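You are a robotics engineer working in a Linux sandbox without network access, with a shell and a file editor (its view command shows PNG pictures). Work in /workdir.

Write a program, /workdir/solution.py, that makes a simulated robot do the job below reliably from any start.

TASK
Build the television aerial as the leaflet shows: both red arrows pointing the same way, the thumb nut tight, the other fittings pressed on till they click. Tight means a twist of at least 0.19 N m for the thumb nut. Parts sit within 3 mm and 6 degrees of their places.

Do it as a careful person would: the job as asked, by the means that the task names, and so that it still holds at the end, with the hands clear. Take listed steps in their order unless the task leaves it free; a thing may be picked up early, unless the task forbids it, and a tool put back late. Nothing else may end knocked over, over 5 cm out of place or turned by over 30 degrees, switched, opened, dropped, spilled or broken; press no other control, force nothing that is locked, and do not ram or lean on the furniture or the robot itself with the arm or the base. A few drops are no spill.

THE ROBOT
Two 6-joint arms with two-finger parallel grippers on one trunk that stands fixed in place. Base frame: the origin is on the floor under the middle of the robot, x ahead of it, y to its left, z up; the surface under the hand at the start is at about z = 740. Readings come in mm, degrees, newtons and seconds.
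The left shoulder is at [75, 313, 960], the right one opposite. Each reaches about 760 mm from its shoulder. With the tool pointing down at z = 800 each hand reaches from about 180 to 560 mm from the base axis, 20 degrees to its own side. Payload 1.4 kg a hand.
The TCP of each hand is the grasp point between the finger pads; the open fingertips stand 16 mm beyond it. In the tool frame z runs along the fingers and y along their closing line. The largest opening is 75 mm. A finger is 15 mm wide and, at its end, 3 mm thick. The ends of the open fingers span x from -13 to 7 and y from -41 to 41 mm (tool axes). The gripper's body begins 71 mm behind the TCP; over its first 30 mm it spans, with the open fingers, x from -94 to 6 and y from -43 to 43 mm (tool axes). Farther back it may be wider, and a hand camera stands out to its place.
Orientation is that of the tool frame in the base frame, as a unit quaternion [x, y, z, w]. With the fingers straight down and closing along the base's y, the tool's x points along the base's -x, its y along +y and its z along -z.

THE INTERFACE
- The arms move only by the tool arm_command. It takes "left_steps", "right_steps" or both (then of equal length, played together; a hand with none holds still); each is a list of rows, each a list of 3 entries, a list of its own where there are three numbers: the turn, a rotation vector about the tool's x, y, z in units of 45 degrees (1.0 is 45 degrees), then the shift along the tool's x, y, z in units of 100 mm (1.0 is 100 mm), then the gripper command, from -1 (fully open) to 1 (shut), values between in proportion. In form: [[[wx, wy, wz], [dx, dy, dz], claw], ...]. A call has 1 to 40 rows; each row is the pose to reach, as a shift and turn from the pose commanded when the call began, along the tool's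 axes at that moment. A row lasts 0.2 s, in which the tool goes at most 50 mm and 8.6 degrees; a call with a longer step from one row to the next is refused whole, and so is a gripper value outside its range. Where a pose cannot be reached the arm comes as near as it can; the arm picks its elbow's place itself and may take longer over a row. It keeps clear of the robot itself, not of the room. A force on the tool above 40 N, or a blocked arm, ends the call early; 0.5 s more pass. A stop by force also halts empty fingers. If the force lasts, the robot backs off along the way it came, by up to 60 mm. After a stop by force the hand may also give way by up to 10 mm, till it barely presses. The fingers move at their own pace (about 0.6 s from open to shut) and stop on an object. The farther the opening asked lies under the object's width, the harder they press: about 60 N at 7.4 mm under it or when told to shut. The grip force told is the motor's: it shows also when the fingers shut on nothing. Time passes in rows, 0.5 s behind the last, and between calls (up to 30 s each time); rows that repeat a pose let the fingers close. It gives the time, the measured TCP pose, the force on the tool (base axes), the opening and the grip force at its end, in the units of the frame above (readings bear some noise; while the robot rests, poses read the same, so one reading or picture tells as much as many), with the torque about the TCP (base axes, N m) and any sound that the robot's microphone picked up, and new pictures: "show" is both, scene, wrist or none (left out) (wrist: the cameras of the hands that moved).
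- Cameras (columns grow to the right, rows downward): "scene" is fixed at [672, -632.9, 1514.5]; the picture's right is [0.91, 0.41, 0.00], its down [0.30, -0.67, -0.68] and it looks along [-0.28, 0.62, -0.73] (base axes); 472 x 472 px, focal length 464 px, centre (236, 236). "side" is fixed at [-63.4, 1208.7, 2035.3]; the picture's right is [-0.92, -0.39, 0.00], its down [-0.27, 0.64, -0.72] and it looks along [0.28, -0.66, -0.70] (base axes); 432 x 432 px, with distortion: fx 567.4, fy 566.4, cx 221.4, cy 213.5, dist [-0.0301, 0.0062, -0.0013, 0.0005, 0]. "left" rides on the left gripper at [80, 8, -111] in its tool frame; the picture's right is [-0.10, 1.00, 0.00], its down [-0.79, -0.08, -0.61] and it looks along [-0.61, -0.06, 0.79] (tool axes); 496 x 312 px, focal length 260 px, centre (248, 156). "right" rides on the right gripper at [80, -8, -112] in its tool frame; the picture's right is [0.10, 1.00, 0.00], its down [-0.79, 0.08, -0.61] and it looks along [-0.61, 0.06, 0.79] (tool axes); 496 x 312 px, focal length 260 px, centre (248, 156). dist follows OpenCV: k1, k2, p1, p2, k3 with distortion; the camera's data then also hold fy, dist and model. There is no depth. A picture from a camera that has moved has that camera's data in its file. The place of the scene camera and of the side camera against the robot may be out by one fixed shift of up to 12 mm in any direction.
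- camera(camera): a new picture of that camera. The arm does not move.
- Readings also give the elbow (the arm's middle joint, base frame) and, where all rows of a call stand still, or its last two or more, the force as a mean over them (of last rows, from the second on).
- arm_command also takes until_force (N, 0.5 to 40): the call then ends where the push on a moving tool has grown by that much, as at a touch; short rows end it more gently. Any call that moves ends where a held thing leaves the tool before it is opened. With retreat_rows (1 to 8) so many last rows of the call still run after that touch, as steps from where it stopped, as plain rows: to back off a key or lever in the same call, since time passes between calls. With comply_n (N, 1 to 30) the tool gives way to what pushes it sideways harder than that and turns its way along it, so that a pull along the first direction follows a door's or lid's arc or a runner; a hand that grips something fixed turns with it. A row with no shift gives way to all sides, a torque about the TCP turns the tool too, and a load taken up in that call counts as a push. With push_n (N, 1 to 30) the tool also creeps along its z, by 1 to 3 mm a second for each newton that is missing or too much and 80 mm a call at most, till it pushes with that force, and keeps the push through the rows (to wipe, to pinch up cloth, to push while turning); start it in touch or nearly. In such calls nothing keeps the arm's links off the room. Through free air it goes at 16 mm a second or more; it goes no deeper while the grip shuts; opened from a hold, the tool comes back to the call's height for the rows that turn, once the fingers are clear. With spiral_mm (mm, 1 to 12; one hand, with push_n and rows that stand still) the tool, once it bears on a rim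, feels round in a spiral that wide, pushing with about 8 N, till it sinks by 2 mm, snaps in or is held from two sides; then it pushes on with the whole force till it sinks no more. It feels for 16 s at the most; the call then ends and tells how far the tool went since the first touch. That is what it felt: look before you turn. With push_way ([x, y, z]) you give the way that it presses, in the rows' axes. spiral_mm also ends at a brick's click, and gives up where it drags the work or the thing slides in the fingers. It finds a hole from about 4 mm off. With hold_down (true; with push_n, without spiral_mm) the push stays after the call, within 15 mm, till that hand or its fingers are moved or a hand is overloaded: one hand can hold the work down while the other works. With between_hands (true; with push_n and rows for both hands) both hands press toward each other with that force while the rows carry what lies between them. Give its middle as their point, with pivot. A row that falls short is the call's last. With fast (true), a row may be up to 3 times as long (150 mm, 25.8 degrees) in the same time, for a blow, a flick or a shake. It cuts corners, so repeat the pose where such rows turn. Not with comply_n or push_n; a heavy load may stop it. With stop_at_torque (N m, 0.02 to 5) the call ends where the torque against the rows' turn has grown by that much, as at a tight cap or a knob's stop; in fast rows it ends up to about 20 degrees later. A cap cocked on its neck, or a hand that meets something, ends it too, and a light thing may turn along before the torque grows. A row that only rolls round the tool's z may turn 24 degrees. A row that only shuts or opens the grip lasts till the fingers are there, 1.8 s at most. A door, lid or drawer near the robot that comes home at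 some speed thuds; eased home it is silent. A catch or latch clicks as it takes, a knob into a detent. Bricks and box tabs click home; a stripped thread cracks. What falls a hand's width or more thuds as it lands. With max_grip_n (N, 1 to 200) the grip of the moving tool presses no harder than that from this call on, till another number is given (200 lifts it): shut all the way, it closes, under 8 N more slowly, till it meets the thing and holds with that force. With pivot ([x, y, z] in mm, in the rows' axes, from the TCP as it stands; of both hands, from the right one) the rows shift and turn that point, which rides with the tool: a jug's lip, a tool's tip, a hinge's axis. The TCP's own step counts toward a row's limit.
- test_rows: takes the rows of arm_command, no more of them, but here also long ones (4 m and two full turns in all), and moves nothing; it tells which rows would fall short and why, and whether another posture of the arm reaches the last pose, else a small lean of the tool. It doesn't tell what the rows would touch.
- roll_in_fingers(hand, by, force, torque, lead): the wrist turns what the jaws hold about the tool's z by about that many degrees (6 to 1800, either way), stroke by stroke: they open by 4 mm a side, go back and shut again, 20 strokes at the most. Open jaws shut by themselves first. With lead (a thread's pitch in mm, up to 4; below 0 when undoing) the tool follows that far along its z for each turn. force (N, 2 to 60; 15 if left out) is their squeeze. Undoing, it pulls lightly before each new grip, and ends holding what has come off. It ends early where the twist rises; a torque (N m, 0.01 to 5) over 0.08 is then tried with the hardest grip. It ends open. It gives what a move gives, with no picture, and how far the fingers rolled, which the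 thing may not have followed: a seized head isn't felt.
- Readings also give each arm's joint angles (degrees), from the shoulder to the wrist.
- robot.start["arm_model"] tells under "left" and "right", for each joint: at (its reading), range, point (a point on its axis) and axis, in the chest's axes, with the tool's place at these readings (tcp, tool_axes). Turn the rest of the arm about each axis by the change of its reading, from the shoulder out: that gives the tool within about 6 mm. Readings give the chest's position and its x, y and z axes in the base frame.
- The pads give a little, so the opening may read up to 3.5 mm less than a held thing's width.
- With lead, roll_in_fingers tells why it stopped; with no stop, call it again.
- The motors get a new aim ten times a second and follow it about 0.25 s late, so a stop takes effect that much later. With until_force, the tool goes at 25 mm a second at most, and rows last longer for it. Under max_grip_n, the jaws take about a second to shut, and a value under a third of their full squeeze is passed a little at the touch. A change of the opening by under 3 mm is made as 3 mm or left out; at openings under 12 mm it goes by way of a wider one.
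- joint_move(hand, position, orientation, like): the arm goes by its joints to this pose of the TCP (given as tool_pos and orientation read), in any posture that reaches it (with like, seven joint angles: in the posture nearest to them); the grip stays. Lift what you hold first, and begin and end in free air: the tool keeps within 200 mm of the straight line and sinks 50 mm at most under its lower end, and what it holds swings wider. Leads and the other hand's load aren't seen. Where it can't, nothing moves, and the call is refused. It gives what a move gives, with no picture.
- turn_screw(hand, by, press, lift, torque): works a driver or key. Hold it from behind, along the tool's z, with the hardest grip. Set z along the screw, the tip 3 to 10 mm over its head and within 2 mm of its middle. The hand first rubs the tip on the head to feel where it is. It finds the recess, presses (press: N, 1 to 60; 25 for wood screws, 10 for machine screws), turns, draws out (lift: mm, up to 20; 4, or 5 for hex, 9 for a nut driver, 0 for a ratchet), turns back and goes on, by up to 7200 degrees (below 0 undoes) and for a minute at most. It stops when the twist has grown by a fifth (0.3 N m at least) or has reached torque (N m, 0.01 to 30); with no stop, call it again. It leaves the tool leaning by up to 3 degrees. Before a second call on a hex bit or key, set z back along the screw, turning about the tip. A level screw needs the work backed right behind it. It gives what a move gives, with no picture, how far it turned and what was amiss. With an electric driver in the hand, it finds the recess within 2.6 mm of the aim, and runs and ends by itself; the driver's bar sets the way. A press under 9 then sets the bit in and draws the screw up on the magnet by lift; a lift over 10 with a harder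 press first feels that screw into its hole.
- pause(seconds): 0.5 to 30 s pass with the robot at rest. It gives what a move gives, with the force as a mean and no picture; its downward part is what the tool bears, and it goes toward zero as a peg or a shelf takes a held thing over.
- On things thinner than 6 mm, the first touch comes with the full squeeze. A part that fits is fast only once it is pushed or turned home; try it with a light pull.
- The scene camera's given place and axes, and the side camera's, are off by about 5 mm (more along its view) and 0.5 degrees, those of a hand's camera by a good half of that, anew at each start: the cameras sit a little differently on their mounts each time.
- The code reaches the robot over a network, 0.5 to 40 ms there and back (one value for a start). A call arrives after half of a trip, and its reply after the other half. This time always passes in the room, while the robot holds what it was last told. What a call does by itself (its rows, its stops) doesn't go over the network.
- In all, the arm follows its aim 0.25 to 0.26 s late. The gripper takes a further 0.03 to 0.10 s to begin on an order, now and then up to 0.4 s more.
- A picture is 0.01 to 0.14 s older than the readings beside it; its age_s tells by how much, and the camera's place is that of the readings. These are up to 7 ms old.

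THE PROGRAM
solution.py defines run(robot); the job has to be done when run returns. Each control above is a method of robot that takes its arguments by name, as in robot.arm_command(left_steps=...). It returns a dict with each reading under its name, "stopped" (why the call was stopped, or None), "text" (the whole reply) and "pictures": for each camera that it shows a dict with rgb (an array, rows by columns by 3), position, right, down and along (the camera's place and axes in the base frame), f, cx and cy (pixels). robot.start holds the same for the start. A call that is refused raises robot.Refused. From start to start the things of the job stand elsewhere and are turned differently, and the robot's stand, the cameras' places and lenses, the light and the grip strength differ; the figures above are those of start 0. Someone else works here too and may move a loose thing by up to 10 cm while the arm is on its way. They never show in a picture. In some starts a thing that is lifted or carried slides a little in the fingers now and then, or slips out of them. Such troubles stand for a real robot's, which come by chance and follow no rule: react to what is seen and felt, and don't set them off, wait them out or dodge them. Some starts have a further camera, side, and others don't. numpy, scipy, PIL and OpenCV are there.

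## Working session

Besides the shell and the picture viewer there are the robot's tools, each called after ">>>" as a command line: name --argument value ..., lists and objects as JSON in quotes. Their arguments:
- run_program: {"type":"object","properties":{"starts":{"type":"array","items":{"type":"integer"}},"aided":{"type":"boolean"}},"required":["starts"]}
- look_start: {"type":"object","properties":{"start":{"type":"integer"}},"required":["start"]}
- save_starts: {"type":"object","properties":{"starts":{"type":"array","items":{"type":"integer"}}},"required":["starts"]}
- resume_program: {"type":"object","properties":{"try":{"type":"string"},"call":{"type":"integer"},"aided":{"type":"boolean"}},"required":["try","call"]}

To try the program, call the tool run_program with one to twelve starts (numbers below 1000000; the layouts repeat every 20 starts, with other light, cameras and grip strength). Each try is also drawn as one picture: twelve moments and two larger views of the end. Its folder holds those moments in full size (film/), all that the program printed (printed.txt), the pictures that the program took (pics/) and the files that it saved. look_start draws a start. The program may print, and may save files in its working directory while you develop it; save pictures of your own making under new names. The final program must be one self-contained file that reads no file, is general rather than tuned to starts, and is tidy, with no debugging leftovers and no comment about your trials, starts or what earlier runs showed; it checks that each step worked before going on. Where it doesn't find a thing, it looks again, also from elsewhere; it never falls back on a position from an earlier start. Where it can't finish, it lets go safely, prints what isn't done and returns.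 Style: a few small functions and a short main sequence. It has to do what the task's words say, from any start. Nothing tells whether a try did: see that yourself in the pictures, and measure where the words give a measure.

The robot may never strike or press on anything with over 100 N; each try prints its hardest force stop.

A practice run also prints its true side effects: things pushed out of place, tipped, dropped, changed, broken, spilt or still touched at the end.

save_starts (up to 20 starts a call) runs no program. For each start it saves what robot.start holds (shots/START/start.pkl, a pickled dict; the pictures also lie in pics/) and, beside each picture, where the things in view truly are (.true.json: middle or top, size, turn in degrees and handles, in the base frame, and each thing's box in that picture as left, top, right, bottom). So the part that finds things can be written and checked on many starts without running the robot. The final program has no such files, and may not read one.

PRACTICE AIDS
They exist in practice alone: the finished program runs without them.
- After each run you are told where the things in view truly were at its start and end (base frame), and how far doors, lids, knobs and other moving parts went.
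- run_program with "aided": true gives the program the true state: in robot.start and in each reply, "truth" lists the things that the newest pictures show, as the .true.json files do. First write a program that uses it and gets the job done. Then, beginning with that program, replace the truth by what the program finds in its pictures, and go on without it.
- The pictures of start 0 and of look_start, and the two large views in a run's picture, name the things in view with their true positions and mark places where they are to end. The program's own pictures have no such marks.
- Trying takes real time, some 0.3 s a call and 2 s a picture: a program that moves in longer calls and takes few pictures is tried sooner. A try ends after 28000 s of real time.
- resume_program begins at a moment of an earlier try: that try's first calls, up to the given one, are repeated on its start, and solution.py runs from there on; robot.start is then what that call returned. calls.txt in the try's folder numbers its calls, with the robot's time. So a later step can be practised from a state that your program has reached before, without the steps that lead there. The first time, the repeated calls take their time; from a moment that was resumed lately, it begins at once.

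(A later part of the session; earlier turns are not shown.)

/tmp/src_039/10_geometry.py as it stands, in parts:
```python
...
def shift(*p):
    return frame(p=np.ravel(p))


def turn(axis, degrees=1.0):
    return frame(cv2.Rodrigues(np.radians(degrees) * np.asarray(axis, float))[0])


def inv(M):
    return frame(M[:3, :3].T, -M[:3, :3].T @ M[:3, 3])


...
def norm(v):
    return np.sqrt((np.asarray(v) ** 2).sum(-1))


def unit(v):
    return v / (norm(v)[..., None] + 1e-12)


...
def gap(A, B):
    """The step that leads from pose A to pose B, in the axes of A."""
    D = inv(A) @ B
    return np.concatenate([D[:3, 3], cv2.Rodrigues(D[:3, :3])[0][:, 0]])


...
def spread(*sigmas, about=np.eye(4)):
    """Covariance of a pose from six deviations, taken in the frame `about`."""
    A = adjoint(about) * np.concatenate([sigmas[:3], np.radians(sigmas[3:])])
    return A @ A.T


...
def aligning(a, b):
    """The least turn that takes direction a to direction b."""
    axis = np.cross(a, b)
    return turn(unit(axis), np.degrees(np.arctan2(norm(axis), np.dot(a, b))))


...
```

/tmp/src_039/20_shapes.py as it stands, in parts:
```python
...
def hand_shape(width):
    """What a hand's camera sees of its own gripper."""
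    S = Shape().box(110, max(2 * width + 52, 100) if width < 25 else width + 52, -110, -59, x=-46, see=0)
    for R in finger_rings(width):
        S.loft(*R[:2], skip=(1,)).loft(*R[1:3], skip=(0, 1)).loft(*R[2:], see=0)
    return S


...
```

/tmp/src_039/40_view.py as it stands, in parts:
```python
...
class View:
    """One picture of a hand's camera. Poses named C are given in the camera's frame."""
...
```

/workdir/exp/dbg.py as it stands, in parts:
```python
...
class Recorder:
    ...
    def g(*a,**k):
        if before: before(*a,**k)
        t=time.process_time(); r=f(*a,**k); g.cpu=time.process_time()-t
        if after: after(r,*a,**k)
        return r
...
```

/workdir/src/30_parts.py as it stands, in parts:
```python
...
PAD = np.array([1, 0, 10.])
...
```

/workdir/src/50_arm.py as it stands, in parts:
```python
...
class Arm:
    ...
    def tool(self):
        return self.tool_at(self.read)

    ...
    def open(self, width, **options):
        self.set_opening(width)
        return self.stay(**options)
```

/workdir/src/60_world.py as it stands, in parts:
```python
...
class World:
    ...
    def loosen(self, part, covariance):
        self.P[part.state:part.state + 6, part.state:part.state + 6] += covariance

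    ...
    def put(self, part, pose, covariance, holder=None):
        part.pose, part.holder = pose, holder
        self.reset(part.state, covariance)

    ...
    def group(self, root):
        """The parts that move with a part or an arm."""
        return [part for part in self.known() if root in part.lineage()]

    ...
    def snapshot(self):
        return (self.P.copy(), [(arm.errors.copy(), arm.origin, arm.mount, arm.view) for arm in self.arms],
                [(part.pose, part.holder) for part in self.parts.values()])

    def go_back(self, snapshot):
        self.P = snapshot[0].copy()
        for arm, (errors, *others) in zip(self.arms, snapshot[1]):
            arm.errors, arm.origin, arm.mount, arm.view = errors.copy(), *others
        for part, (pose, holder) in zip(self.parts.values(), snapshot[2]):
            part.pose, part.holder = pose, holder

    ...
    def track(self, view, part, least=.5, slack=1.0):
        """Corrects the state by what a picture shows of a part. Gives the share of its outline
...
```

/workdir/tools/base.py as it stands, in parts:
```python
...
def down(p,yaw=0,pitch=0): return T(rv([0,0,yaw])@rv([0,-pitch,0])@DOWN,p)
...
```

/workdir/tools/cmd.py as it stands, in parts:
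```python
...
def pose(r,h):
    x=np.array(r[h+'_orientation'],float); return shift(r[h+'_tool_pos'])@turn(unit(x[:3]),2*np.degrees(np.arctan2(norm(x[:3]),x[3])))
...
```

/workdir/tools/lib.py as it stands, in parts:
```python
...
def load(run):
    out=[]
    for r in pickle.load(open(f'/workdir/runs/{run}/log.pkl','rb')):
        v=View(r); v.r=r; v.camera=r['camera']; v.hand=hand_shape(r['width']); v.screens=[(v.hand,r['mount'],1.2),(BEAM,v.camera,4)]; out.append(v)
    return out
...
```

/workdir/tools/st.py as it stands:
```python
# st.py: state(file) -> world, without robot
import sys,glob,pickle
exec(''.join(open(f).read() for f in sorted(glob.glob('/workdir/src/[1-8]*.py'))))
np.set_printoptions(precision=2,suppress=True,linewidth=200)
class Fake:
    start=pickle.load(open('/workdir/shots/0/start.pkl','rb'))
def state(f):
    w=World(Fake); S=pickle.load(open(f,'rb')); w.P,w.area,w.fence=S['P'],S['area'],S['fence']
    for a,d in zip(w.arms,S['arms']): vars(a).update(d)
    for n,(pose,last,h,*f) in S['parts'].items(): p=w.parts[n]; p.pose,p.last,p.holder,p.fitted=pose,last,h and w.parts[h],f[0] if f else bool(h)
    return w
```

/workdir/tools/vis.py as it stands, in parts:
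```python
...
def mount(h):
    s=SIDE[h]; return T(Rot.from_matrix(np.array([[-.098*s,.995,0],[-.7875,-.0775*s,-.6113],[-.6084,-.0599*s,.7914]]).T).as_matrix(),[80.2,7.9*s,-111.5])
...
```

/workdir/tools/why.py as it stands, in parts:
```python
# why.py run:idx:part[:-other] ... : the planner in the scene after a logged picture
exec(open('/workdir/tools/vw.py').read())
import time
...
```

```bash
cd /workdir && cat tools/show.py | head -40; cat src/40_view.py
```

```text
"""show.py start:part:idx,idx ... : crops with the outlines as they stood when each next picture was taken"""
exec(open('/workdir/tools/lib.py').read())
import sys
sys.path.insert(0,'/workdir/tools'); from replay import rdir
K=make_kit(); ims=[]; sc=float(sys.argv[1]); n=int(sys.argv[2])
for arg in sys.argv[3:]:
    s,names,idx=arg.split(':'); L=pickle.load(open(rdir(s)+'/log.pkl','rb')); names=names.split(',')
    for i in map(int,idx.split(',')):
        r=dict(L[i]); r['rgb']=cv2.imdecode(r['rgb'],1); v=View(r); P=r.get('after') or r['poses']; cam=r.get('cam2',r['camera']); v.screen(hand_shape(r['width']),inv(r['mount']),1)
        items=[(K[m].shape,inv(cam)@P[m],((0,255,255),(255,255,0),(255,0,255))[k%3]) for k,m in enumerate(names) if m in P]
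        for S,C,_ in items: v.screen(S,C,.3)
        c=v.pixels(apply(items[0][1],K[names[0]].middle)) if items and names[0] in P else v.size/2
        im=draw(v,items,sc,1.5,(c,(n,n)) if n else None); cv2.putText(im,'%s #%d'%(s,i),(3,12),0,.45,(255,255,255)); ims.append(im)
sheet(ims,min(len(ims),max(1,1250//ims[0].shape[1])))


# ---------------------------------------------------------------- pictures

def hidden(solids, eye, points, grow):
    """Which points lie behind one of the solids, each grown by a margin."""
    out = np.zeros(len(points), bool)
    for S in solids:
        a, b = S[:, :3] @ eye + S[:, 3] - grow, points @ S[:, :3].T + S[:, 3] - grow
        k = np.flatnonzero(~((a > 0) & (b > 0)).any(1))
        if len(k):
            t = a / (a - b[k] + 1e-12)
            out[k] |= np.where(a > 0, t, 0).max(1) < np.where(b[k] > 0, t, 1).min(1)
    return out


def contrast(change):
    """The strength of a change of colour; hue counts for more than brightness."""
    grey = change.mean(-1)
    return np.sqrt(grey ** 2 + 2 * ((change - grey[..., None]) ** 2).mean(-1))


def chroma(colours):
    light = colours.mean(-1, keepdims=True)
    return (colours - light) / (light + .04), light[..., 0]


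def likeness(pixels, colours):
    """How near each pixel comes to one of some colours."""
    (hue, light), best = chroma(pixels), 0
    for colour, darkest, lightest in colours:
        own = chroma(np.array(colour, 'f4'))[0]
        share = np.clip(hue @ own / (own @ own + 1e-6), .7, 1.35)
        off = norm(hue - share[..., None] * own) / (.025 + .09 * norm(own) + .02 / (light + .01))
        lit = np.clip((light - darkest) / .08 + .5 + (darkest == 0), 0, 1) * np.clip((lightest - light) / .1 + .5, 0, 1)
        best = np.maximum(best, np.exp(-.5 * off ** 2) * lit)
    return best.astype('f4')


class View:
    """One picture of a hand's camera. Poses named C are given in the camera's frame."""

    def __init__(self, picture):
        self.rgb = picture['rgb']
        self.image = cv2.GaussianBlur(self.rgb.astype('f4'), (0, 0), .6)
        self.f, self.centre = picture['f'], np.array([picture['cx'], picture['cy']]) - .5
        self.size = np.array(self.rgb.shape[1::-1])
        self.screens, self.slope_maps = [], None

    def pixels(self, Q):
        return self.centre + self.f * Q[..., :2] / np.maximum(Q[..., 2:], 1)

    def rays(self, uv):
        return np.concatenate([(uv - self.centre) / self.f, np.ones_like(uv[..., :1])], -1)

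    def colours(self, uv):
        return cv2.remap(self.image, uv.astype('f4'), None, cv2.INTER_LINEAR, borderMode=cv2.BORDER_REPLICATE)

    def in_sight(self, shape, C, points, clear=None):
        Q = apply(C, points)
        uv = self.pixels(Q)
        ok = (Q[:, 2] > 20) & (uv > 3).all(1) & (uv < self.size - 4).all(1)
        ok[ok] = ~hidden(shape.solids, inv(C)[:3, 3], points[ok], -.15)
        for other, back, grow, low, high in self.screens:
            k = ok & (uv > low).all(1) & (uv < high).all(1)
            if other is not shape and other is not clear and k.any():
                ok[k] = ~hidden(other.solids, back[:3, 3], apply(back, Q[k]), grow)
        return ok

    def screen(self, shape, C, grow):
        """Notes a shape as one that may hide others."""
        Q = apply(C, shape.boxes.reshape(-1, 3))
        low, high = self.pixels(Q).min(0) - 8, self.pixels(Q).max(0) + 8
        if (low < self.size).all() and (high > 0).all() and Q[:, 2].max() > 0:
            self.screens.append((shape, inv(C), grow, low, high))

    def outline(self, shape, C, pitch=3.0):
        """Points along the visible edges of a shape, the edges' normals in the picture, and their weights."""
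        E = shape.edges
        sight = inv(C)[:3, 3] - (E[:, :3] + E[:, 3:6]) / 2
        f1, f2 = (unit(sight) * E[:, 6:9]).sum(1), (unit(sight) * E[:, 9:12]).sum(1)
        k = np.flatnonzero(np.where(E[:, 12] > 0, np.maximum(f1, f2) > .03, (f1 > 0) != (f2 > 0)))
        length = norm(E[k, 3:6] - E[k, :3]) * self.f / np.maximum(norm(sight[k]), 100)
        ends = np.cumsum(length)
        at = np.arange(pitch / 2, ends[-1] if len(k) else 0, pitch)
        j = np.searchsorted(ends, at)
        rim = np.minimum(1.2 / length[j], .5)
        t, along = np.clip(1 - (ends[j] - at) / length[j], rim, 1 - rim), E[k[j], 3:6] - E[k[j], :3]
        points = E[k[j], :3] + t[:, None] * along
        Q = apply(C, points)
        tangent = self.pixels(Q + unit(along) @ C[:3, :3].T) - self.pixels(Q)
        ok = norm(tangent) * Q[:, 2] / self.f > .25
        ok[ok] = self.in_sight(shape, C, points[ok])
        return points[ok], unit(tangent[ok])[:, ::-1] * [1, -1], E[k[j][ok], 13]

    def edges(self, uv, normals, span):
        """Offsets and weights of the edges in the picture along each normal."""
        o, tangents = np.arange(-span - 1, span + 1.01, .5), normals[:, ::-1] * [1, -1]
        line = sum(self.colours(uv[:, None] + normals[:, None] * o[:, None] + k * tangents[:, None])
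                   for k in (-1.2, 0, 1.2)) / 3
        G = contrast(line[:, 2:] - line[:, :-2]) / (1.2 + line[:, 1:-1].mean(-1) / 80)
        a, b, c = G[:, :-2], G[:, 1:-1], G[:, 2:]
        offsets = o[2:-2] + .25 * np.clip((a - c) / np.minimum(a - 2 * b + c, -1e-6), -1, 1)
        weights = b ** 3 / (b ** 3 + 1.6 ** 3) * (.6 + .4 * b / (b.max(1, keepdims=True) + 1e-6))
        return offsets, weights * ((b > a) & (b >= c))

    def jacobian(self, C, points, normals):
        Q = apply(C, points)
        g = np.c_[normals, -(normals * Q[:, :2]).sum(1) / Q[:, 2]] * self.f / Q[:, 2:] @ C[:3, :3]
        return np.c_[g, np.cross(points, g)]

    def fit(self, shape, C0, prior, spans=(6, 3, 2), start=None):
        """Draws a shape onto the picture's edges. Gives its pose, the information gained,
        the share of its outline that lies on an edge, and the number of points used."""
        C = C0 if start is None else start
        for span in spans:
            points, normals, trust = self.outline(shape, C)
            if len(points) < 8:
                return C0, np.zeros((6, 6)), 0, len(points)
            uv = self.pixels(apply(C, points))
            offsets, weights = self.edges(uv, normals, span + 1)
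            for sigma in span * np.array([.5, .35, .25, .25]):
                d = offsets - ((self.pixels(apply(C, points)) - uv) * normals).sum(1)[:, None]
                w = weights * np.exp(-.5 * (d / sigma) ** 2)
                J = self.jacobian(C, points, normals)
                share = trust ** 2 / (w.sum(1) + .15) / (2 * sigma ** 2)
                H = J.T @ (J * (share * w.sum(1))[:, None])
                C = C @ step(np.linalg.solve(H + prior, J.T @ (share * (w * d).sum(1)) - prior @ gap(C0, C)))
        return C, H, np.average((weights * np.exp(-.5 * (d / .7) ** 2)).max(1), weights=trust ** .5), (trust ** .5).sum()

    def slopes(self):
        """For twelve directions, how clearly an edge runs across that direction at each pixel."""
        if self.slope_maps is None:
            gx, gy = (cv2.Sobel(self.image, cv2.CV_32F, *d) / 4 / (1.2 + self.image.mean(-1, keepdims=True) / 80)
                      for d in ((1, 0), (0, 1)))
            size = np.hypot(contrast(gx), contrast(gy)) + .1
            maps = (contrast(gx * np.float32(np.cos(a)) + gy * np.float32(np.sin(a))) for a in np.arange(12) * np.pi / 12)
            self.slope_maps = np.array([np.pad(cv2.GaussianBlur(255 * G ** 2 / (G ** 2 + 9) * (G / size) ** 6, (0, 0), 1.2),
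                                               60, constant_values=25).astype('u1') for G in maps])
        return self.slope_maps

    def slide(self, shape, C, radius):
        """Slides a shape's outline over the picture by up to `radius` pixels; gives the best score and pose."""
        points, normals, trust = self.outline(shape, C, 4.0)
        trust = np.float32(trust ** .5)
        if len(points) < 8:
            return 0, C
        uv, radius, maps = self.pixels(apply(C, points)), int(min(radius, 59)), self.slopes()
        ways = np.rint(np.arctan2(normals[:, 1], normals[:, 0]) / np.pi * 12).astype(int) % 12
        score = sum(t * maps[k, v - radius:v + radius + 1, u - radius:u + radius + 1]
                    for t, k, (u, v) in zip(trust, ways, np.rint(uv).astype(int) + 60)) / trust.sum() / 255
        best = np.array(np.unravel_index(score.argmax(), score.shape))[::-1] - radius
        return score.max(), aligning(self.rays(uv.mean(0)), self.rays(uv.mean(0) + best)) @ C

    def marked(self, shape, C, inner, outer, normal):
        """Log odds that the picture has a mark at some points of a face, and not beside them."""
        sight = inv(C)[:3, 3] - inner.mean(0)
        if unit(sight) @ normal < .3 or self.in_sight(shape, C, np.r_[inner, outer]).mean() < .8:
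            return 0
        slack = np.linspace(-1.2, 1.2, 7)[:, None, None] * (Z - normal[2] * normal)
        a, b, c = (np.median(self.colours(self.pixels(apply(C, points + slack))), 1) for points in (inner, outer[::2], outer[1::2]))
        strength = (np.minimum(contrast(a - b), contrast(a - c)) * (((a - b) * (a - c)).sum(1) > 0) / (b.mean(-1) + 15)).max()
        faintest, weight = (.05, 1.5) if normal[2] else (.015, .4)
        return np.clip(np.log(strength / faintest + 1e-6), -weight, weight) * min(1, 200 / norm(sight)) ** 2

    def white(self):
        """The colour of the table, as the brightest grey that fills much of the picture."""
        colours = self.image[:self.size[1] // 2].reshape(-1, 3)
        colours = colours[np.ptp(colours, axis=1) < .25 * colours.max(1)]
        order = np.argsort(colours.sum(1))
        return np.median(colours[order[int(.7 * len(order)):int(.95 * len(order))]], 0)

    def corners(self):
        """How much each pixel has edges of two directions about it."""
        maps = np.array([cv2.GaussianBlur(M / np.float32(255), (0, 0), 4) for M in self.slopes()[:, 60:-60, 60:-60]])
        return np.sqrt((maps[:6] * maps[6:]).max(0))

    def uncovered(self):
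        """The pixels in which nothing known stands before the table."""
        rays = self.rays(np.stack(np.meshgrid(*(np.arange(1.5, n, 4) for n in self.size)), -1))
        drop = np.minimum(rays @ self.camera[2, :3], -.05)
        Q = rays * ((BOARD + 1 - self.camera[2, 3]) / drop)[..., None]
        mask = self.in_sight(Shape(), np.eye(4), Q.reshape(-1, 3)).reshape(drop.shape).astype('f4')
        return cv2.erode(cv2.resize(mask, tuple(self.size), interpolation=cv2.INTER_NEAREST), np.ones((3, 3)))
```

```bash
cd /workdir && python tools/show.py 2.0 200 039_start34:orange:107,108,109,110 2>&1 | tail -3; grep -n "orange\|oran" /tmp/rp_039_start34.txt | head -20 | cut -c1-200
```

```text
1:  30.0 survey foot(490 110 759 y109 t0) fittings board(422 -282 751 y-1 t0) rod board(440 396 746 y-1 t1) boom(324 63 749 y-82 t0) dipole(497 -271 760 y177 t0) mast(379 -200 816 y89 t1) reflector(55
207: 789.8 examine True orange(525 394 760 y-2 t0) T(525 393 760 y-1 t0 z748) #105 q0.62 lead1.88 odds0.9 n1
208: 789.8 plan orange left final 20 [36, 36] [ 13.  37. 114.  -9.   9.  12.] [-30.  51.  55.  60.  37.  65.] cpu0.1
209: 794.9   see #106 oran0.53
210: 796.5   see #107 oran0.51
212: 802.6   load #108 oran0.76 [-2.46 -0.07 -1.91 -0.19 22.65  0.  ] 18.9
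213:Trying again: the orange has shifted too far in the fingers
214: 802.6 TROUBLE the orange has shifted too far in the fingers orange(523 392 777 y-2 t24) T(521 391 780 y-2 t1 z768)
```

View /workdir/v/a.png

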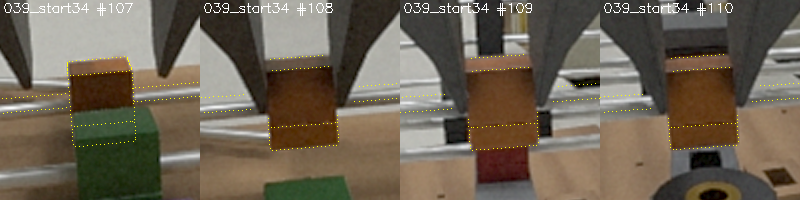

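```bash
cd /workdir && cat src/30_parts.py
```

```text
# ---------------------------------------------------------------- the kit

STUDS = dict(reflector=-178, dipole=-128, red=-82, orange=-46, yellow=46, green=81, blue=116, purple=151, white=186)
ROD_LENGTHS = dict(red=171, orange=161, yellow=151, green=141, blue=131, purple=121, white=111)
ORDER = ('mast', 'knob', 'boom', 'washer', 'nut', 'dipole', 'reflector', 'lid', *ROD_LENGTHS)
SHINY = .2
PAD = np.array([1, 0, 10.])


def foot_shape():
    top = 28.3
    S = Shape().box(200, 120, 1.3, top, r=30).box(204, 123.8, 0, 1.3, r=32).mark(rect(25.2, 16, top))
    half = [[31.5, 9.4, top], [61.5, 9.4, top], [61.5, 23.7, top]]
    S.mark(half + [[86.5, 0, top]] + [[x, -y, z] for x, y, z in half[::-1]])
    return S.loft(ring(5.7, top, -62, -15), ring(5.7, 38.2, -62, -15), ring(4.1, 39.2, -62, -15))


def boom_shape():
    S = Shape().box(390, 21.9, 1.2, 12, x=3, r=3.5).mark(rect(14.6, 10.7, 12))
    S.box(386, 20, 0, 1.2, x=3, see=0).mark([[18.7, 6.9, 12], [33.7, 0, 12], [18.7, -6.9, 12]])
    for x in STUDS.values():
        S.loft(rect(5.6, 9.5, 12, x), rect(5.6, 9.5, 17.4, x), rect(4, 7.9, 18.4, x))
    return S


def mast_shape():
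    return Shape().box(24.4, 15.5, 0, 109.5).box(13.6, 9.7, 109.5, 120).disc(5.5, 120, 133.5, see=.4)


def rod_shape(length):
    S = Shape().box(14, 20, 0, 24).mark(rect(7, 11, 0), -Z, .7)
    seam = rect(14, 20, 7)
    for a, b in zip(seam, np.roll(seam, -1, 0)):
        side = unit((a + b) * [1, 1, 0])[None]
        S.add(a[None], b[None], side, side, .25, True)
    for s in (1, -1):
        S.bar(4.5, (0, 10 * s, 13), (0, length / 2 * s, 13), skip=(0,), see=SHINY)
    return S


def dipole_shape():
    S = Shape().box(35.6, 48, 0, 23.6, solid=False).box(35.6, 48, 0, 15, see=0)
    S.mark(rect(30.1, 42.4, 23.6)).mark(rect(22.2, 33, 16))
    for s in (1, -1):
        S.box(2.8, 48, 0, 23.6, x=16.4 * s, see=0).box(35.6, 2.8, 0, 23.6, y=22.6 * s, see=0)
        S.disc(5.8, 16, 17.9, y=10.1 * s, skip=(0,)).bar(4.5, (-8, 108 * s, 15), (8, 108 * s, 15), see=0)
        for x in (-11.4, 11.4):
            S.bar(4.5, (x, 24 * s, 15), (x, 102 * s, 15), skip=(0, 1), see=SHINY)
    return S


def reflector_shape():
    S = Shape().box(13.5, 23.4, 0, 15.3).box(9.2, 14.8, 15.3, 97.6)
    for z in (11.6, 34, 56, 78):
        S.bar(3.8, (0, -106, z), (0, 106, z), skip=(0, 1), see=SHINY)
    for y in (-103.8, 103.8):
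        S.bar(3.2, (0, y, 11.6), (0, y, 78), skip=(0, 1), see=SHINY)
    return S


def lid_shape():
    return Shape().box(35.7, 47.8, 6.2, 13, r=2).box(29, 41, 0, 6.2, see=.3)


def washer_shape():
    return Shape().disc(25, 0, 4.6).mark(ring(6, 4.6))


def nut_shape():
    return Shape().disc(26.1, 4, 14).disc(14, 0, 4, see=0).mark(ring(12, 14)).mark(ring(5.3, 14), see=.5)


def knob_shape():
    return Shape().loft(ring(23.5, 0), ring(23.5, 11.3), ring(21.1, 16), skip=(1,)).mark(ring(6.5, 0), -Z)


def fittings_board_shape():
    S = Shape().box(290, 220, 0, 8).box(39.8, 49.5, 8, 22, -55, 80.3)
    for y in (50, -10, -70):
        S.box(5, 5, 8, 12.5, -115, y, see=0)
    return S


def rod_board_shape():
    S = Shape().box(290.6, 180.5, 0, 8)
    for x in range(-126, 127, 42):
        S.box(5.6, 9.5, 8, 12.5, x, see=0)
    return S


def cues_of(name):
    """Marks that tell a part's ends apart, as points on the mark, points beside it and the normal of their face."""
    def across(x, *levels):
        return np.array([[x, y, z] for y in np.linspace(-7, 7, 12) for z in levels])

    if name in ROD_LENGTHS:
        hole = (rect(2.5, 6, 0, r=1), np.r_[rect(10.4, 15.4, 0, r=2), rect(10.4, 6, 0)], -Z)
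        return [hole] + [(across(7 * s, 7), across(7 * s, 5.5, 8.5), s * X) for s in (1, -1)]
    return dict(knob=[(ring(3, 0), ring(12, 0), -Z)], nut=[(ring(8.6, 14), ring(18, 14), Z)]).get(name, [])


def grips(point, yaw, width, pitches, price=0, short=0):
    """Ways to hold a part by a point: the tool's pose in the part's frame, the width held and a price."""
    return [(pointing(point, yaw, pitch) @ shift(-PAD - short * Z), width, price) for pitch in pitches]


def shallow(z, yaw, width, pitches):
    """Ways to hold a flat part with the fingertips no lower than z."""
    return [way for pitch in pitches for way in grips(
        (0, 0, z + 5.75 * (np.cos(np.radians(pitch)) + abs(np.sin(np.radians(pitch))))), yaw, width, [pitch], (pitch / width * 5) ** 2)]


def by_the_ends(z, width, pitches, x=0, yaw=0, short=3.3):
    """Ways to hold a part that lies on its side by its top and its bottom."""
    return [(shift(x, 0, z) @ turn(X, side) @ grip, *rest)
            for side in (90, -90) for grip, *rest in grips((0, 0, 0), yaw, width, pitches, 5, short)]


def by_the_bars(part, pose):
    """Makeshift ways to take a part, as it now lies, by one of its bars."""
    ways = []
    for middle, axes, half in zip(*as_boxes(apply(pose, part.shape.boxes))):
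        axis, count = axes[:, half.argmax()], int(half.max() / 14) + 1
        if 1.5 < half.min() and np.median(half) < 2.5 and half.max() > 20 and abs(axis[2]) < .5:
            heading = turn(Z, np.degrees(np.arctan2(axis[1], axis[0]))) @ turn(Y, -np.degrees(np.arcsin(axis[2])))
            ways += [(inv(pose) @ shift(middle + along * axis) @ heading @ turn(X, lean) @ grip, *rest)
                     for along in np.linspace(9 - half.max(), half.max() - 9, min(count, 3)) for lean in (-15, 0, 15)
                     for yaw in (0, 180) for grip, *rest in grips((0, 0, 0), yaw, 2 * half.min(), (-20, 5, 30), 60, 2)]
    return ways


def ways_to_hold(name):
    across, along, every, upright = 0, 90, range(-170, 181, 10), range(-30, 61, 10)
    if name in ROD_LENGTHS:
        corners = [a * s for a in (0, 15, 30, 39, 48, 57, 66, 114, 123, 132, 141, 150, 165) for s in (1, -1)][1:]
        return (grips((0, 0, 13), along, 14, upright) + grips((0, 0, 13), across, 20, corners, 25, 9.6)
                + by_the_ends(12, 24, (50, 56, 65, 77, 90, 103, 115, 124, 130)))
    return dict(
        boom=shallow(2.7, across, 22, range(-20, 41, 10)) + shallow(2.7, 180, 22, range(-20, 41, 10))
        + [(pointing((0, 0, 10), yaw, 0, lean) @ shift(-PAD), 22, 40) for yaw in (0, 180) for lean in (-7, 7)]
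        + [way for x in (-24, 24) for yaw in (0, 180) for way in by_the_ends(6, 12, (-15, 0, 15, 30), x, yaw, 7.5)],
        mast=grips((0, 0, 92), across, 15.6, every) + grips((0, 0, 92), along, 24.6, every)
        + grips((0, 0, 96), across, 15.6, every, 12, 3) + grips((0, 0, 60), across, 15.6, every, 8)
        + grips((0, 0, 60), along, 24.6, every, 8),
        dipole=grips((0, 0, 11), along, 35.6, upright),
        reflector=grips((0, 0, 82), along, 9.6, upright) + grips((0, 0, 90), across, 15, upright)
        + grips((0, 0, 90), across, 15, every, 20, 2),
        lid=shallow(7, along, 35.7, range(-20, 41, 10)) + shallow(7, across, 47.8, range(-20, 41, 10)),
        washer=shallow(.8, across, 25, (0, -8, 8, 16, 24, 32)),
        nut=grips((0, 0, 10), across, 26.3, range(-10, 31, 10)) + grips((0, 0, 9), across, 26.3, every, 20, 2)
        + by_the_ends(7, 14, [0]),
        knob=shallow(4.5, across, 23.2, range(-30, 41, 10)) + grips((0, 0, 8), across, 23.2, every, 10, 2)
        + by_the_ends(8, 16, [0])).get(name, [])


# Colours as shares of the table's, each with the range of brightness that it is seen in.
GREY, BLACK, WOOD = ((.62, .65, .7), .25, .82), ((.15, .14, .13), 0, .3), ((.65, .48, .34), .2, .75)
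PAINT = dict(red=((.81, .26, .23), .1, .8), orange=((.97, .51, .17), .15, .9), yellow=((1.05, .89, .27), .2, 1.2),
             green=((.3, .56, .29), .08, .7), blue=((.33, .45, .79), .12, .9), purple=((.45, .3, .62), .1, .8),
             white=((.94, .94, .93), .35, 1.6))


class Part:
    """A thing of the kit. Its pose is given in the frame of the arm or part that holds it, if there is one."""

    def __init__(self, name, shape, symmetry, colours, falls=(), body=0, arrow=None, tip=0, home=None):
        self.name, self.shape, self.colours, self.arrow = name, shape, colours, arrow
        self.ways, self.cues, self.tip, self.home = ways_to_hold(name), cues_of(name), tip, home
        self.turns = np.array([turn(Z, a) for a in np.arange(symmetry) * 360 / symmetry])
        self.plain = .6 if name in ('dipole', 'reflector') else .85 if name in ROD_LENGTHS else 1
        self.body = shape.boxes[body]
        self.middle, self.top = self.body.mean(0), 17 if name == 'dipole' else shape.boxes[..., 2].max()
        self.rests = [self.resting(M) for M in (np.eye(4), *falls)]
        self.pose = self.holder = self.state = self.last = self.shadow = self.leg = None
        self.fitted, self.sought, self.failures = False, False, []
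        self.base, self.seat, self.depth, self.catch = None, None, 0, name not in ('boom', 'washer', 'nut')

    def resting(self, M):
        """The part turned by M, standing on z = 0 with its middle over the origin."""
        M = M @ shift(-self.middle)
        return shift(0, 0, -apply(M, self.shape.boxes)[..., 2].min()) @ M

    def flipped(self, pose, axis=Y):
        return pose @ shift(self.middle) @ turn(axis, 180) @ shift(-self.middle)

    def place(self):
        """Where the part belongs, in the frame of the foot."""
        return self.base.place() @ self.seat if self.base else np.eye(4)

    def lineage(self):
        return [self] + (self.holder.lineage() if isinstance(self.holder, Part) else [self.holder] if self.holder else [])


def make_kit():
    SIDEWAYS, FORWARD, OVER = turn(X, 90), turn(Y, 90), turn(X, 180)
    parts = [
        Part('foot', foot_shape(), 1, [GREY, PAINT['red']], arrow=(58, 0, 28.4)),
        Part('fittings board', fittings_board_shape(), 1, [WOOD]),
        Part('rod board', rod_board_shape(), 2, [WOOD]),
        Part('boom', boom_shape(), 1, [GREY, PAINT['red']], (SIDEWAYS, inv(SIDEWAYS), OVER), arrow=(23.7, 0, 12.1), tip=42),
        Part('dipole', dipole_shape(), 2, [BLACK, PAINT['green']], (OVER, FORWARD), home=shift(40, 0, 8)),
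        Part('mast', mast_shape(), 2, [BLACK], (SIDEWAYS, FORWARD), home=shift(-55, 80.3, 8) @ turn(Z, 90)),
        Part('reflector', reflector_shape(), 2, [BLACK], (FORWARD,), body=1, home=shift(120, 0, 8)),
        Part('knob', knob_shape(), 24, [((.25, .56, .58), .1, .9)], (SIDEWAYS, OVER), tip=20),
        Part('lid', lid_shape(), 2, [((.43, .44, .48), .1, .62)], (OVER,)),
        Part('nut', nut_shape(), 24, [((.28, .28, .29), 0, .45), PAINT['yellow']], (OVER, SIDEWAYS), tip=20),
        Part('washer', washer_shape(), 24, [((.86, .88, .91), .4, 3)])]
    parts += [Part(name, rod_shape(length), 2, [PAINT[name]], (FORWARD, OVER), tip=15)
              for name, length in ROD_LENGTHS.items()]
    kit = {part.name: part for part in parts}
    places = [('mast', 'foot', (0, 0, 8.3), 20), ('knob', 'foot', (-62, -15, 28.5), 10.5), ('boom', 'mast', (0, 0, 109.5), 11),
              ('washer', 'boom', (0, 0, 12), 11.3), ('nut', 'boom', (0, 0, 16.6), 7.4), ('lid', 'dipole', (0, 0, 20.2), 3.4)]
    for name, base, seat, depth in places + [(name, 'boom', (x, 0, 12), 6.4) for name, x in STUDS.items()]:
        kit[name].base, kit[name].seat, kit[name].depth = kit[base], shift(seat), depth
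    return kit
```

```bash
cd /workdir && cat tools/vw.py; cat tools/lib.py | head -30
```

```text
# vw.py: scene(run, idxs) -> world and views from a log
exec(open('/workdir/tools/st.py').read())
def scene(run,idxs):
    L=pickle.load(open('/workdir/runs/%s/log.pkl'%run,'rb')); t=L[idxs[0]]['t']
    fs=[(float(f.split('state_')[1][:-4]),f) for f in glob.glob('/workdir/runs/%s/state_*.pkl'%run)]
    w=state(max([x for x in fs if x[0]<=t+.1] or [min(fs)])[1]); views=[]
    for i in idxs:
        r=dict(L[i]); r['rgb']=cv2.imdecode(r['rgb'],1); v=View(r); a=w.arms[r['hand']=='right']
        v.arm,v.read,v.hand=a,r['read'],hand_shape(r['width']); a.read=r['read']; a.view=None; views.append(v); w.recall(v)
        for p in w.known():
            if p.seat is None: w.track(v,p,.58)
    return w,views,[L[i] for i in idxs]
import glob as _g
exec(''.join(open(f).read() for f in sorted(_g.glob('/workdir/src/[1-8]*.py')))+open('/workdir/exp/common.py').read())
def load(run):
    out=[]
    for r in pickle.load(open(f'/workdir/runs/{run}/log.pkl','rb')):
        v=View(r); v.r=r; v.camera=r['camera']; v.hand=hand_shape(r['width']); v.screens=[(v.hand,r['mount'],1.2),(BEAM,v.camera,4)]; out.append(v)
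    return out
def draw(v,items,scale=3,g=1.6,box=None):
    im=cv2.resize(np.ascontiguousarray(v.rgb[:,:,::-1]),None,fx=scale,fy=scale,interpolation=cv2.INTER_CUBIC); im=(255*(im/255.)**(1/g)).astype(np.uint8)
    for shape,C,*col in items:
        P=v.outline(shape,C,2.)[0]
        for u in (v.pixels(apply(C,P))+.5)*scale-.5: cv2.circle(im,tuple(int(round(a)) for a in u),0,col[0] if col else (0,255,255),-1)
    if box is not None:
        (u,w),(a,b)=box; im=cv2.getRectSubPix(im,(a,b),(float(round((u+.5)*scale))+.5*((a+1)%2),float(round((w+.5)*scale))+.5*((b+1)%2)))
    return np.ascontiguousarray(im[::-1,::-1])
def sheet(ims,c,out='/workdir/v/a.png'):
    H=max(i.shape[0] for i in ims); W=max(i.shape[1] for i in ims); o=np.zeros((H*-(-len(ims)//c),W*c,3),np.uint8)
    for k,i in enumerate(ims): o[k//c*H:k//c*H+i.shape[0],k%c*W:k%c*W+i.shape[1]]=i
    cv2.imwrite(out,o)
def start_truth(s):
    import json; th={}
    for f in _g.glob(f'/workdir/shots/{s%20}/pics/*.true.json'): th.update(truths({'truth':json.load(open(f))['things']}))
    return th
def calibrate(build,theta,obs,sig=1.5,iters=10,spans=(4,2),fixed=()):
    names=[k for k in theta if k not in fixed]; t0=dict(theta)
    for it in range(iters):
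        cache={}; n=len(names); A=np.eye(n)/sig**2; b=-np.array([theta[k]-t0[k] for k in names])/sig**2; gs=[]; rs=[]
        for o in obs:
            arg=o.get('arg')
            if arg not in cache: cache[arg]=[build(theta,arg)]+[build({**theta,k:theta[k]+.02},arg) for k in names]
```

```bash
cd /workdir && cat tools/st.py | head -30; cat > tools/sw.py <<'E'
# sw.py RUN...: margins of the swing hypotheses in the logged pictures of held parts
exec(open('/workdir/tools/vw.py').read())
import re,sys
for run in sys.argv[1:]:
    L=pickle.load(open('/workdir/runs/%s/log.pkl'%run,'rb')); cur=None
    w=state(sorted(glob.glob('/workdir/runs/%s/state_*.pkl'%run))[0]); w.P*=1e-4
    for line in open('/workdir/runs/%s/log.txt'%run):
        m=re.search(r' plan (\w+)',line)
        if m: cur=m.group(1)
        m=re.search(r' load #(\d+)',line)
        if not m: continue
        i=int(m.group(1)); r=dict(L[i]); r['rgb']=cv2.imdecode(r['rgb'],1); v=View(r); a=w.arms[r['hand']=='right']
        v.arm,v.read,v.hand=a,r['read'],hand_shape(r['width']); a.read=r['read']; a.view=v; a.mount=r['mount']
        M=a.tool@a.mount@inv(r['camera'])
        for n,p in w.parts.items(): p.holder=None; p.pose=M@r['poses'][n] if n in r['poses'] else None
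        part=w.parts[cur]; pose=inv(a.tool)@part.pose
        w.put(part,pose,spread(.5,.2,.5,.6,1.5,.6,about=inv(pose)@shift(PAD)),a); a.load=part
        pad=inv(part.pose)@shift(PAD); down=pad@aligning(Z,unit(-a.tool[2,:3]*[1,0,1])); before=w.snapshot(); R=[]
        for favour,slid,swung in ((.24,0,0),(.16,3,0),(.13,9,0),(0,3,12),(0,3,-12),(0,3,28),(0,3,-28)):
            if slid: w.loosen(part,spread(1,0,5 if swung else 3,1,10 if swung or part.body[:,0].max()>50 else 3,1,about=down))
            part.pose=part.pose@shift(slid*down[:3,2])@pad@turn(Y,swung)@inv(pad)
            q,n=w.track(v,part,.4*part.plain); g=gap(pose,part.pose); R.append((favour+q/part.plain,q,n,norm(g[:3]),np.degrees(norm(g[3:])))); w.go_back(before)
        a.load=None
        far=[x for x in R if x[4]>7 or x[3]>5]
        if far and max(far)[0]>R[0][0]-.1: print(run,i,cur,'same q%.2f n%d'%R[0][1:3],'far %+.2f'%(max(far)[0]-R[0][0]),'q%.2f n%d %.1fmm %.0fdeg'%max(far)[1:],R.index(max(far)),flush=True)
E
./par tools/sw.py $(cd runs; ls -d 036_* 037_* 039_*) 2>&1 | tail -50
```

```text
# st.py: state(file) -> world, without robot
import sys,glob,pickle
exec(''.join(open(f).read() for f in sorted(glob.glob('/workdir/src/[1-8]*.py'))))
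np.set_printoptions(precision=2,suppress=True,linewidth=200)
class Fake:
    start=pickle.load(open('/workdir/shots/0/start.pkl','rb'))
def state(f):
    w=World(Fake); S=pickle.load(open(f,'rb')); w.P,w.area,w.fence=S['P'],S['area'],S['fence']
    for a,d in zip(w.arms,S['arms']): vars(a).update(d)
    for n,(pose,last,h,*f) in S['parts'].items(): p=w.parts[n]; p.pose,p.last,p.holder,p.fitted=pose,last,h and w.parts[h],f[0] if f else bool(h)
    return w
037_start22 131 yellow same q0.60 n110 far -0.10 q0.61 n109 7.1mm 1deg 2
037_start22 141 green same q0.41 n112 far -0.02 q0.60 n87 4.2mm 27deg 5
037_start22 152 green same q0.57 n114 far -0.10 q0.57 n110 6.3mm 9deg 2
037_start22 153 green same q0.58 n112 far -0.08 q0.61 n110 6.4mm 5deg 2
037_start22 168 green same q0.56 n118 far -0.10 q0.57 n107 7.0mm 5deg 2
037_start22 173 green same q0.49 n93 far -0.04 q0.66 n94 1.3mm 14deg 6
037_start22 174 green same q0.49 n92 far -0.09 q0.62 n92 4.7mm 14deg 4
037_start26 18 mast same q0.53 n202 far +0.17 q0.78 n207 8.6mm 3deg 1
037_start26 86 reflector same q0.45 n516 far +0.19 q0.61 n504 6.7mm 0deg 1
037_start28 152 white same q0.34 n77 far +0.27 q0.78 n90 2.5mm 10deg 6
037_start28 154 white same q0.59 n93 far -0.10 q0.71 n95 5.4mm 12deg 6
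039_start27 107 lid same q0.70 n30 far -0.00 q0.93 n23 4.6mm 17deg 6
039_start27 183 green same q0.11 n126 far +0.16 q0.45 n83 8.3mm 5deg 3
039_start27 184 green same q0.10 n126 far +0.30 q0.42 n100 14.0mm 13deg 1
039_start27 191 green same q0.47 n96 far -0.01 q0.66 n94 5.1mm 15deg 4
039_start30 55 washer same q0.66 n57 far -0.04 q0.87 n37 4.7mm 16deg 6
039_start30 98 lid same q0.67 n94 far +0.05 q0.80 n60 5.7mm 2deg 1
039_start30 101 lid same q0.76 n62 far -0.10 q0.90 n64 5.1mm 1deg 4
039_start30 108 red same q0.59 n116 far -0.00 q0.66 n111 5.3mm 1deg 1
039_start30 148 blue same q0.59 n76 far -0.08 q0.62 n70 5.3mm 1deg 2
039_start32 35 boom same q0.45 n233 far +0.10 q0.63 n247 5.4mm 1deg 1
039_start34 29 knob same q0.75 n50 far -0.06 q0.93 n54 5.8mm 0deg 6
039_start34 30 knob same q0.76 n49 far -0.09 q0.91 n54 5.6mm 0deg 6
039_start34 108 orange same q0.49 n111 far -0.00 q0.69 n101 6.5mm 27deg 5
036_start23 109 lid same q0.72 n30 far -0.06 q0.91 n14 2.4mm 10deg 6
036_start25 131 blue same q0.43 n88 far +0.03 q0.66 n86 4.1mm 13deg 4
037_start21 93 reflector same q0.37 n530 far +0.42 q0.67 n500 13.3mm 1deg 1
037_start21 94 reflector same q0.35 n535 far +0.46 q0.69 n510 17.5mm 1deg 2
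037_start21 146 blue same q0.53 n107 far -0.06 q0.68 n104 3.4mm 9deg 3
037_start23 98 lid same q0.72 n34 far -0.08 q0.88 n17 1.2mm 10deg 6
037_start27 99 reflector same q0.53 n185 far -0.09 q0.63 n190 18.4mm 13deg 3
039_start26 28 knob same q0.88 n35 far -0.09 q0.89 n33 5.5mm 2deg 2
039_start26 83 reflector same q0.57 n527 far +0.01 q0.62 n506 5.6mm 0deg 1
039_start26 106 orange same q0.46 n118 far +0.04 q0.56 n113 5.0mm 1deg 1
039_start29 48 washer same q0.63 n57 far -0.09 q0.78 n48 6.8mm 27deg 6
039_start29 100 lid same q0.48 n126 far -0.08 q0.64 n127 2.4mm 10deg 3
039_start29 101 lid same q0.58 n77 far -0.02 q0.80 n98 2.6mm 10deg 3
039_start29 102 lid same q0.66 n66 far -0.04 q0.85 n49 12.4mm 25deg 6
039_start29 104 lid same q0.65 n62 far -0.05 q0.83 n65 3.5mm 11deg 3
039_start29 105 lid same q0.67 n65 far -0.06 q0.84 n65 2.2mm 11deg 3
039_start29 106 lid same q0.66 n62 far +0.01 q0.91 n35 3.2mm 15deg 6
039_start29 108 lid same q0.41 n127 far +0.04 q0.69 n128 2.0mm 10deg 3
039_start29 112 lid same q0.46 n131 far +0.20 q0.90 n62 17.8mm 54deg 6
039_start29 116 lid same q0.55 n105 far -0.09 q0.70 n129 11.2mm 19deg 3
039_start29 122 lid same q0.53 n103 far -0.03 q0.61 n83 15.4mm 3deg 2
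039_start29 128 lid same q0.68 n106 far +0.08 q0.84 n76 1.5mm 8deg 1
039_start29 196 blue same q0.06 n95 far +0.29 q0.52 n139 13.4mm 38deg 5
039_start31 18 mast same q0.68 n140 far -0.01 q0.76 n139 6.3mm 3deg 1
039_start31 19 mast same q0.73 n144 far +0.01 q0.82 n140 5.1mm 2deg 1
039_start31 49 washer same q0.57 n57 far -0.05 q0.63 n57 6.6mm 7deg 2
```

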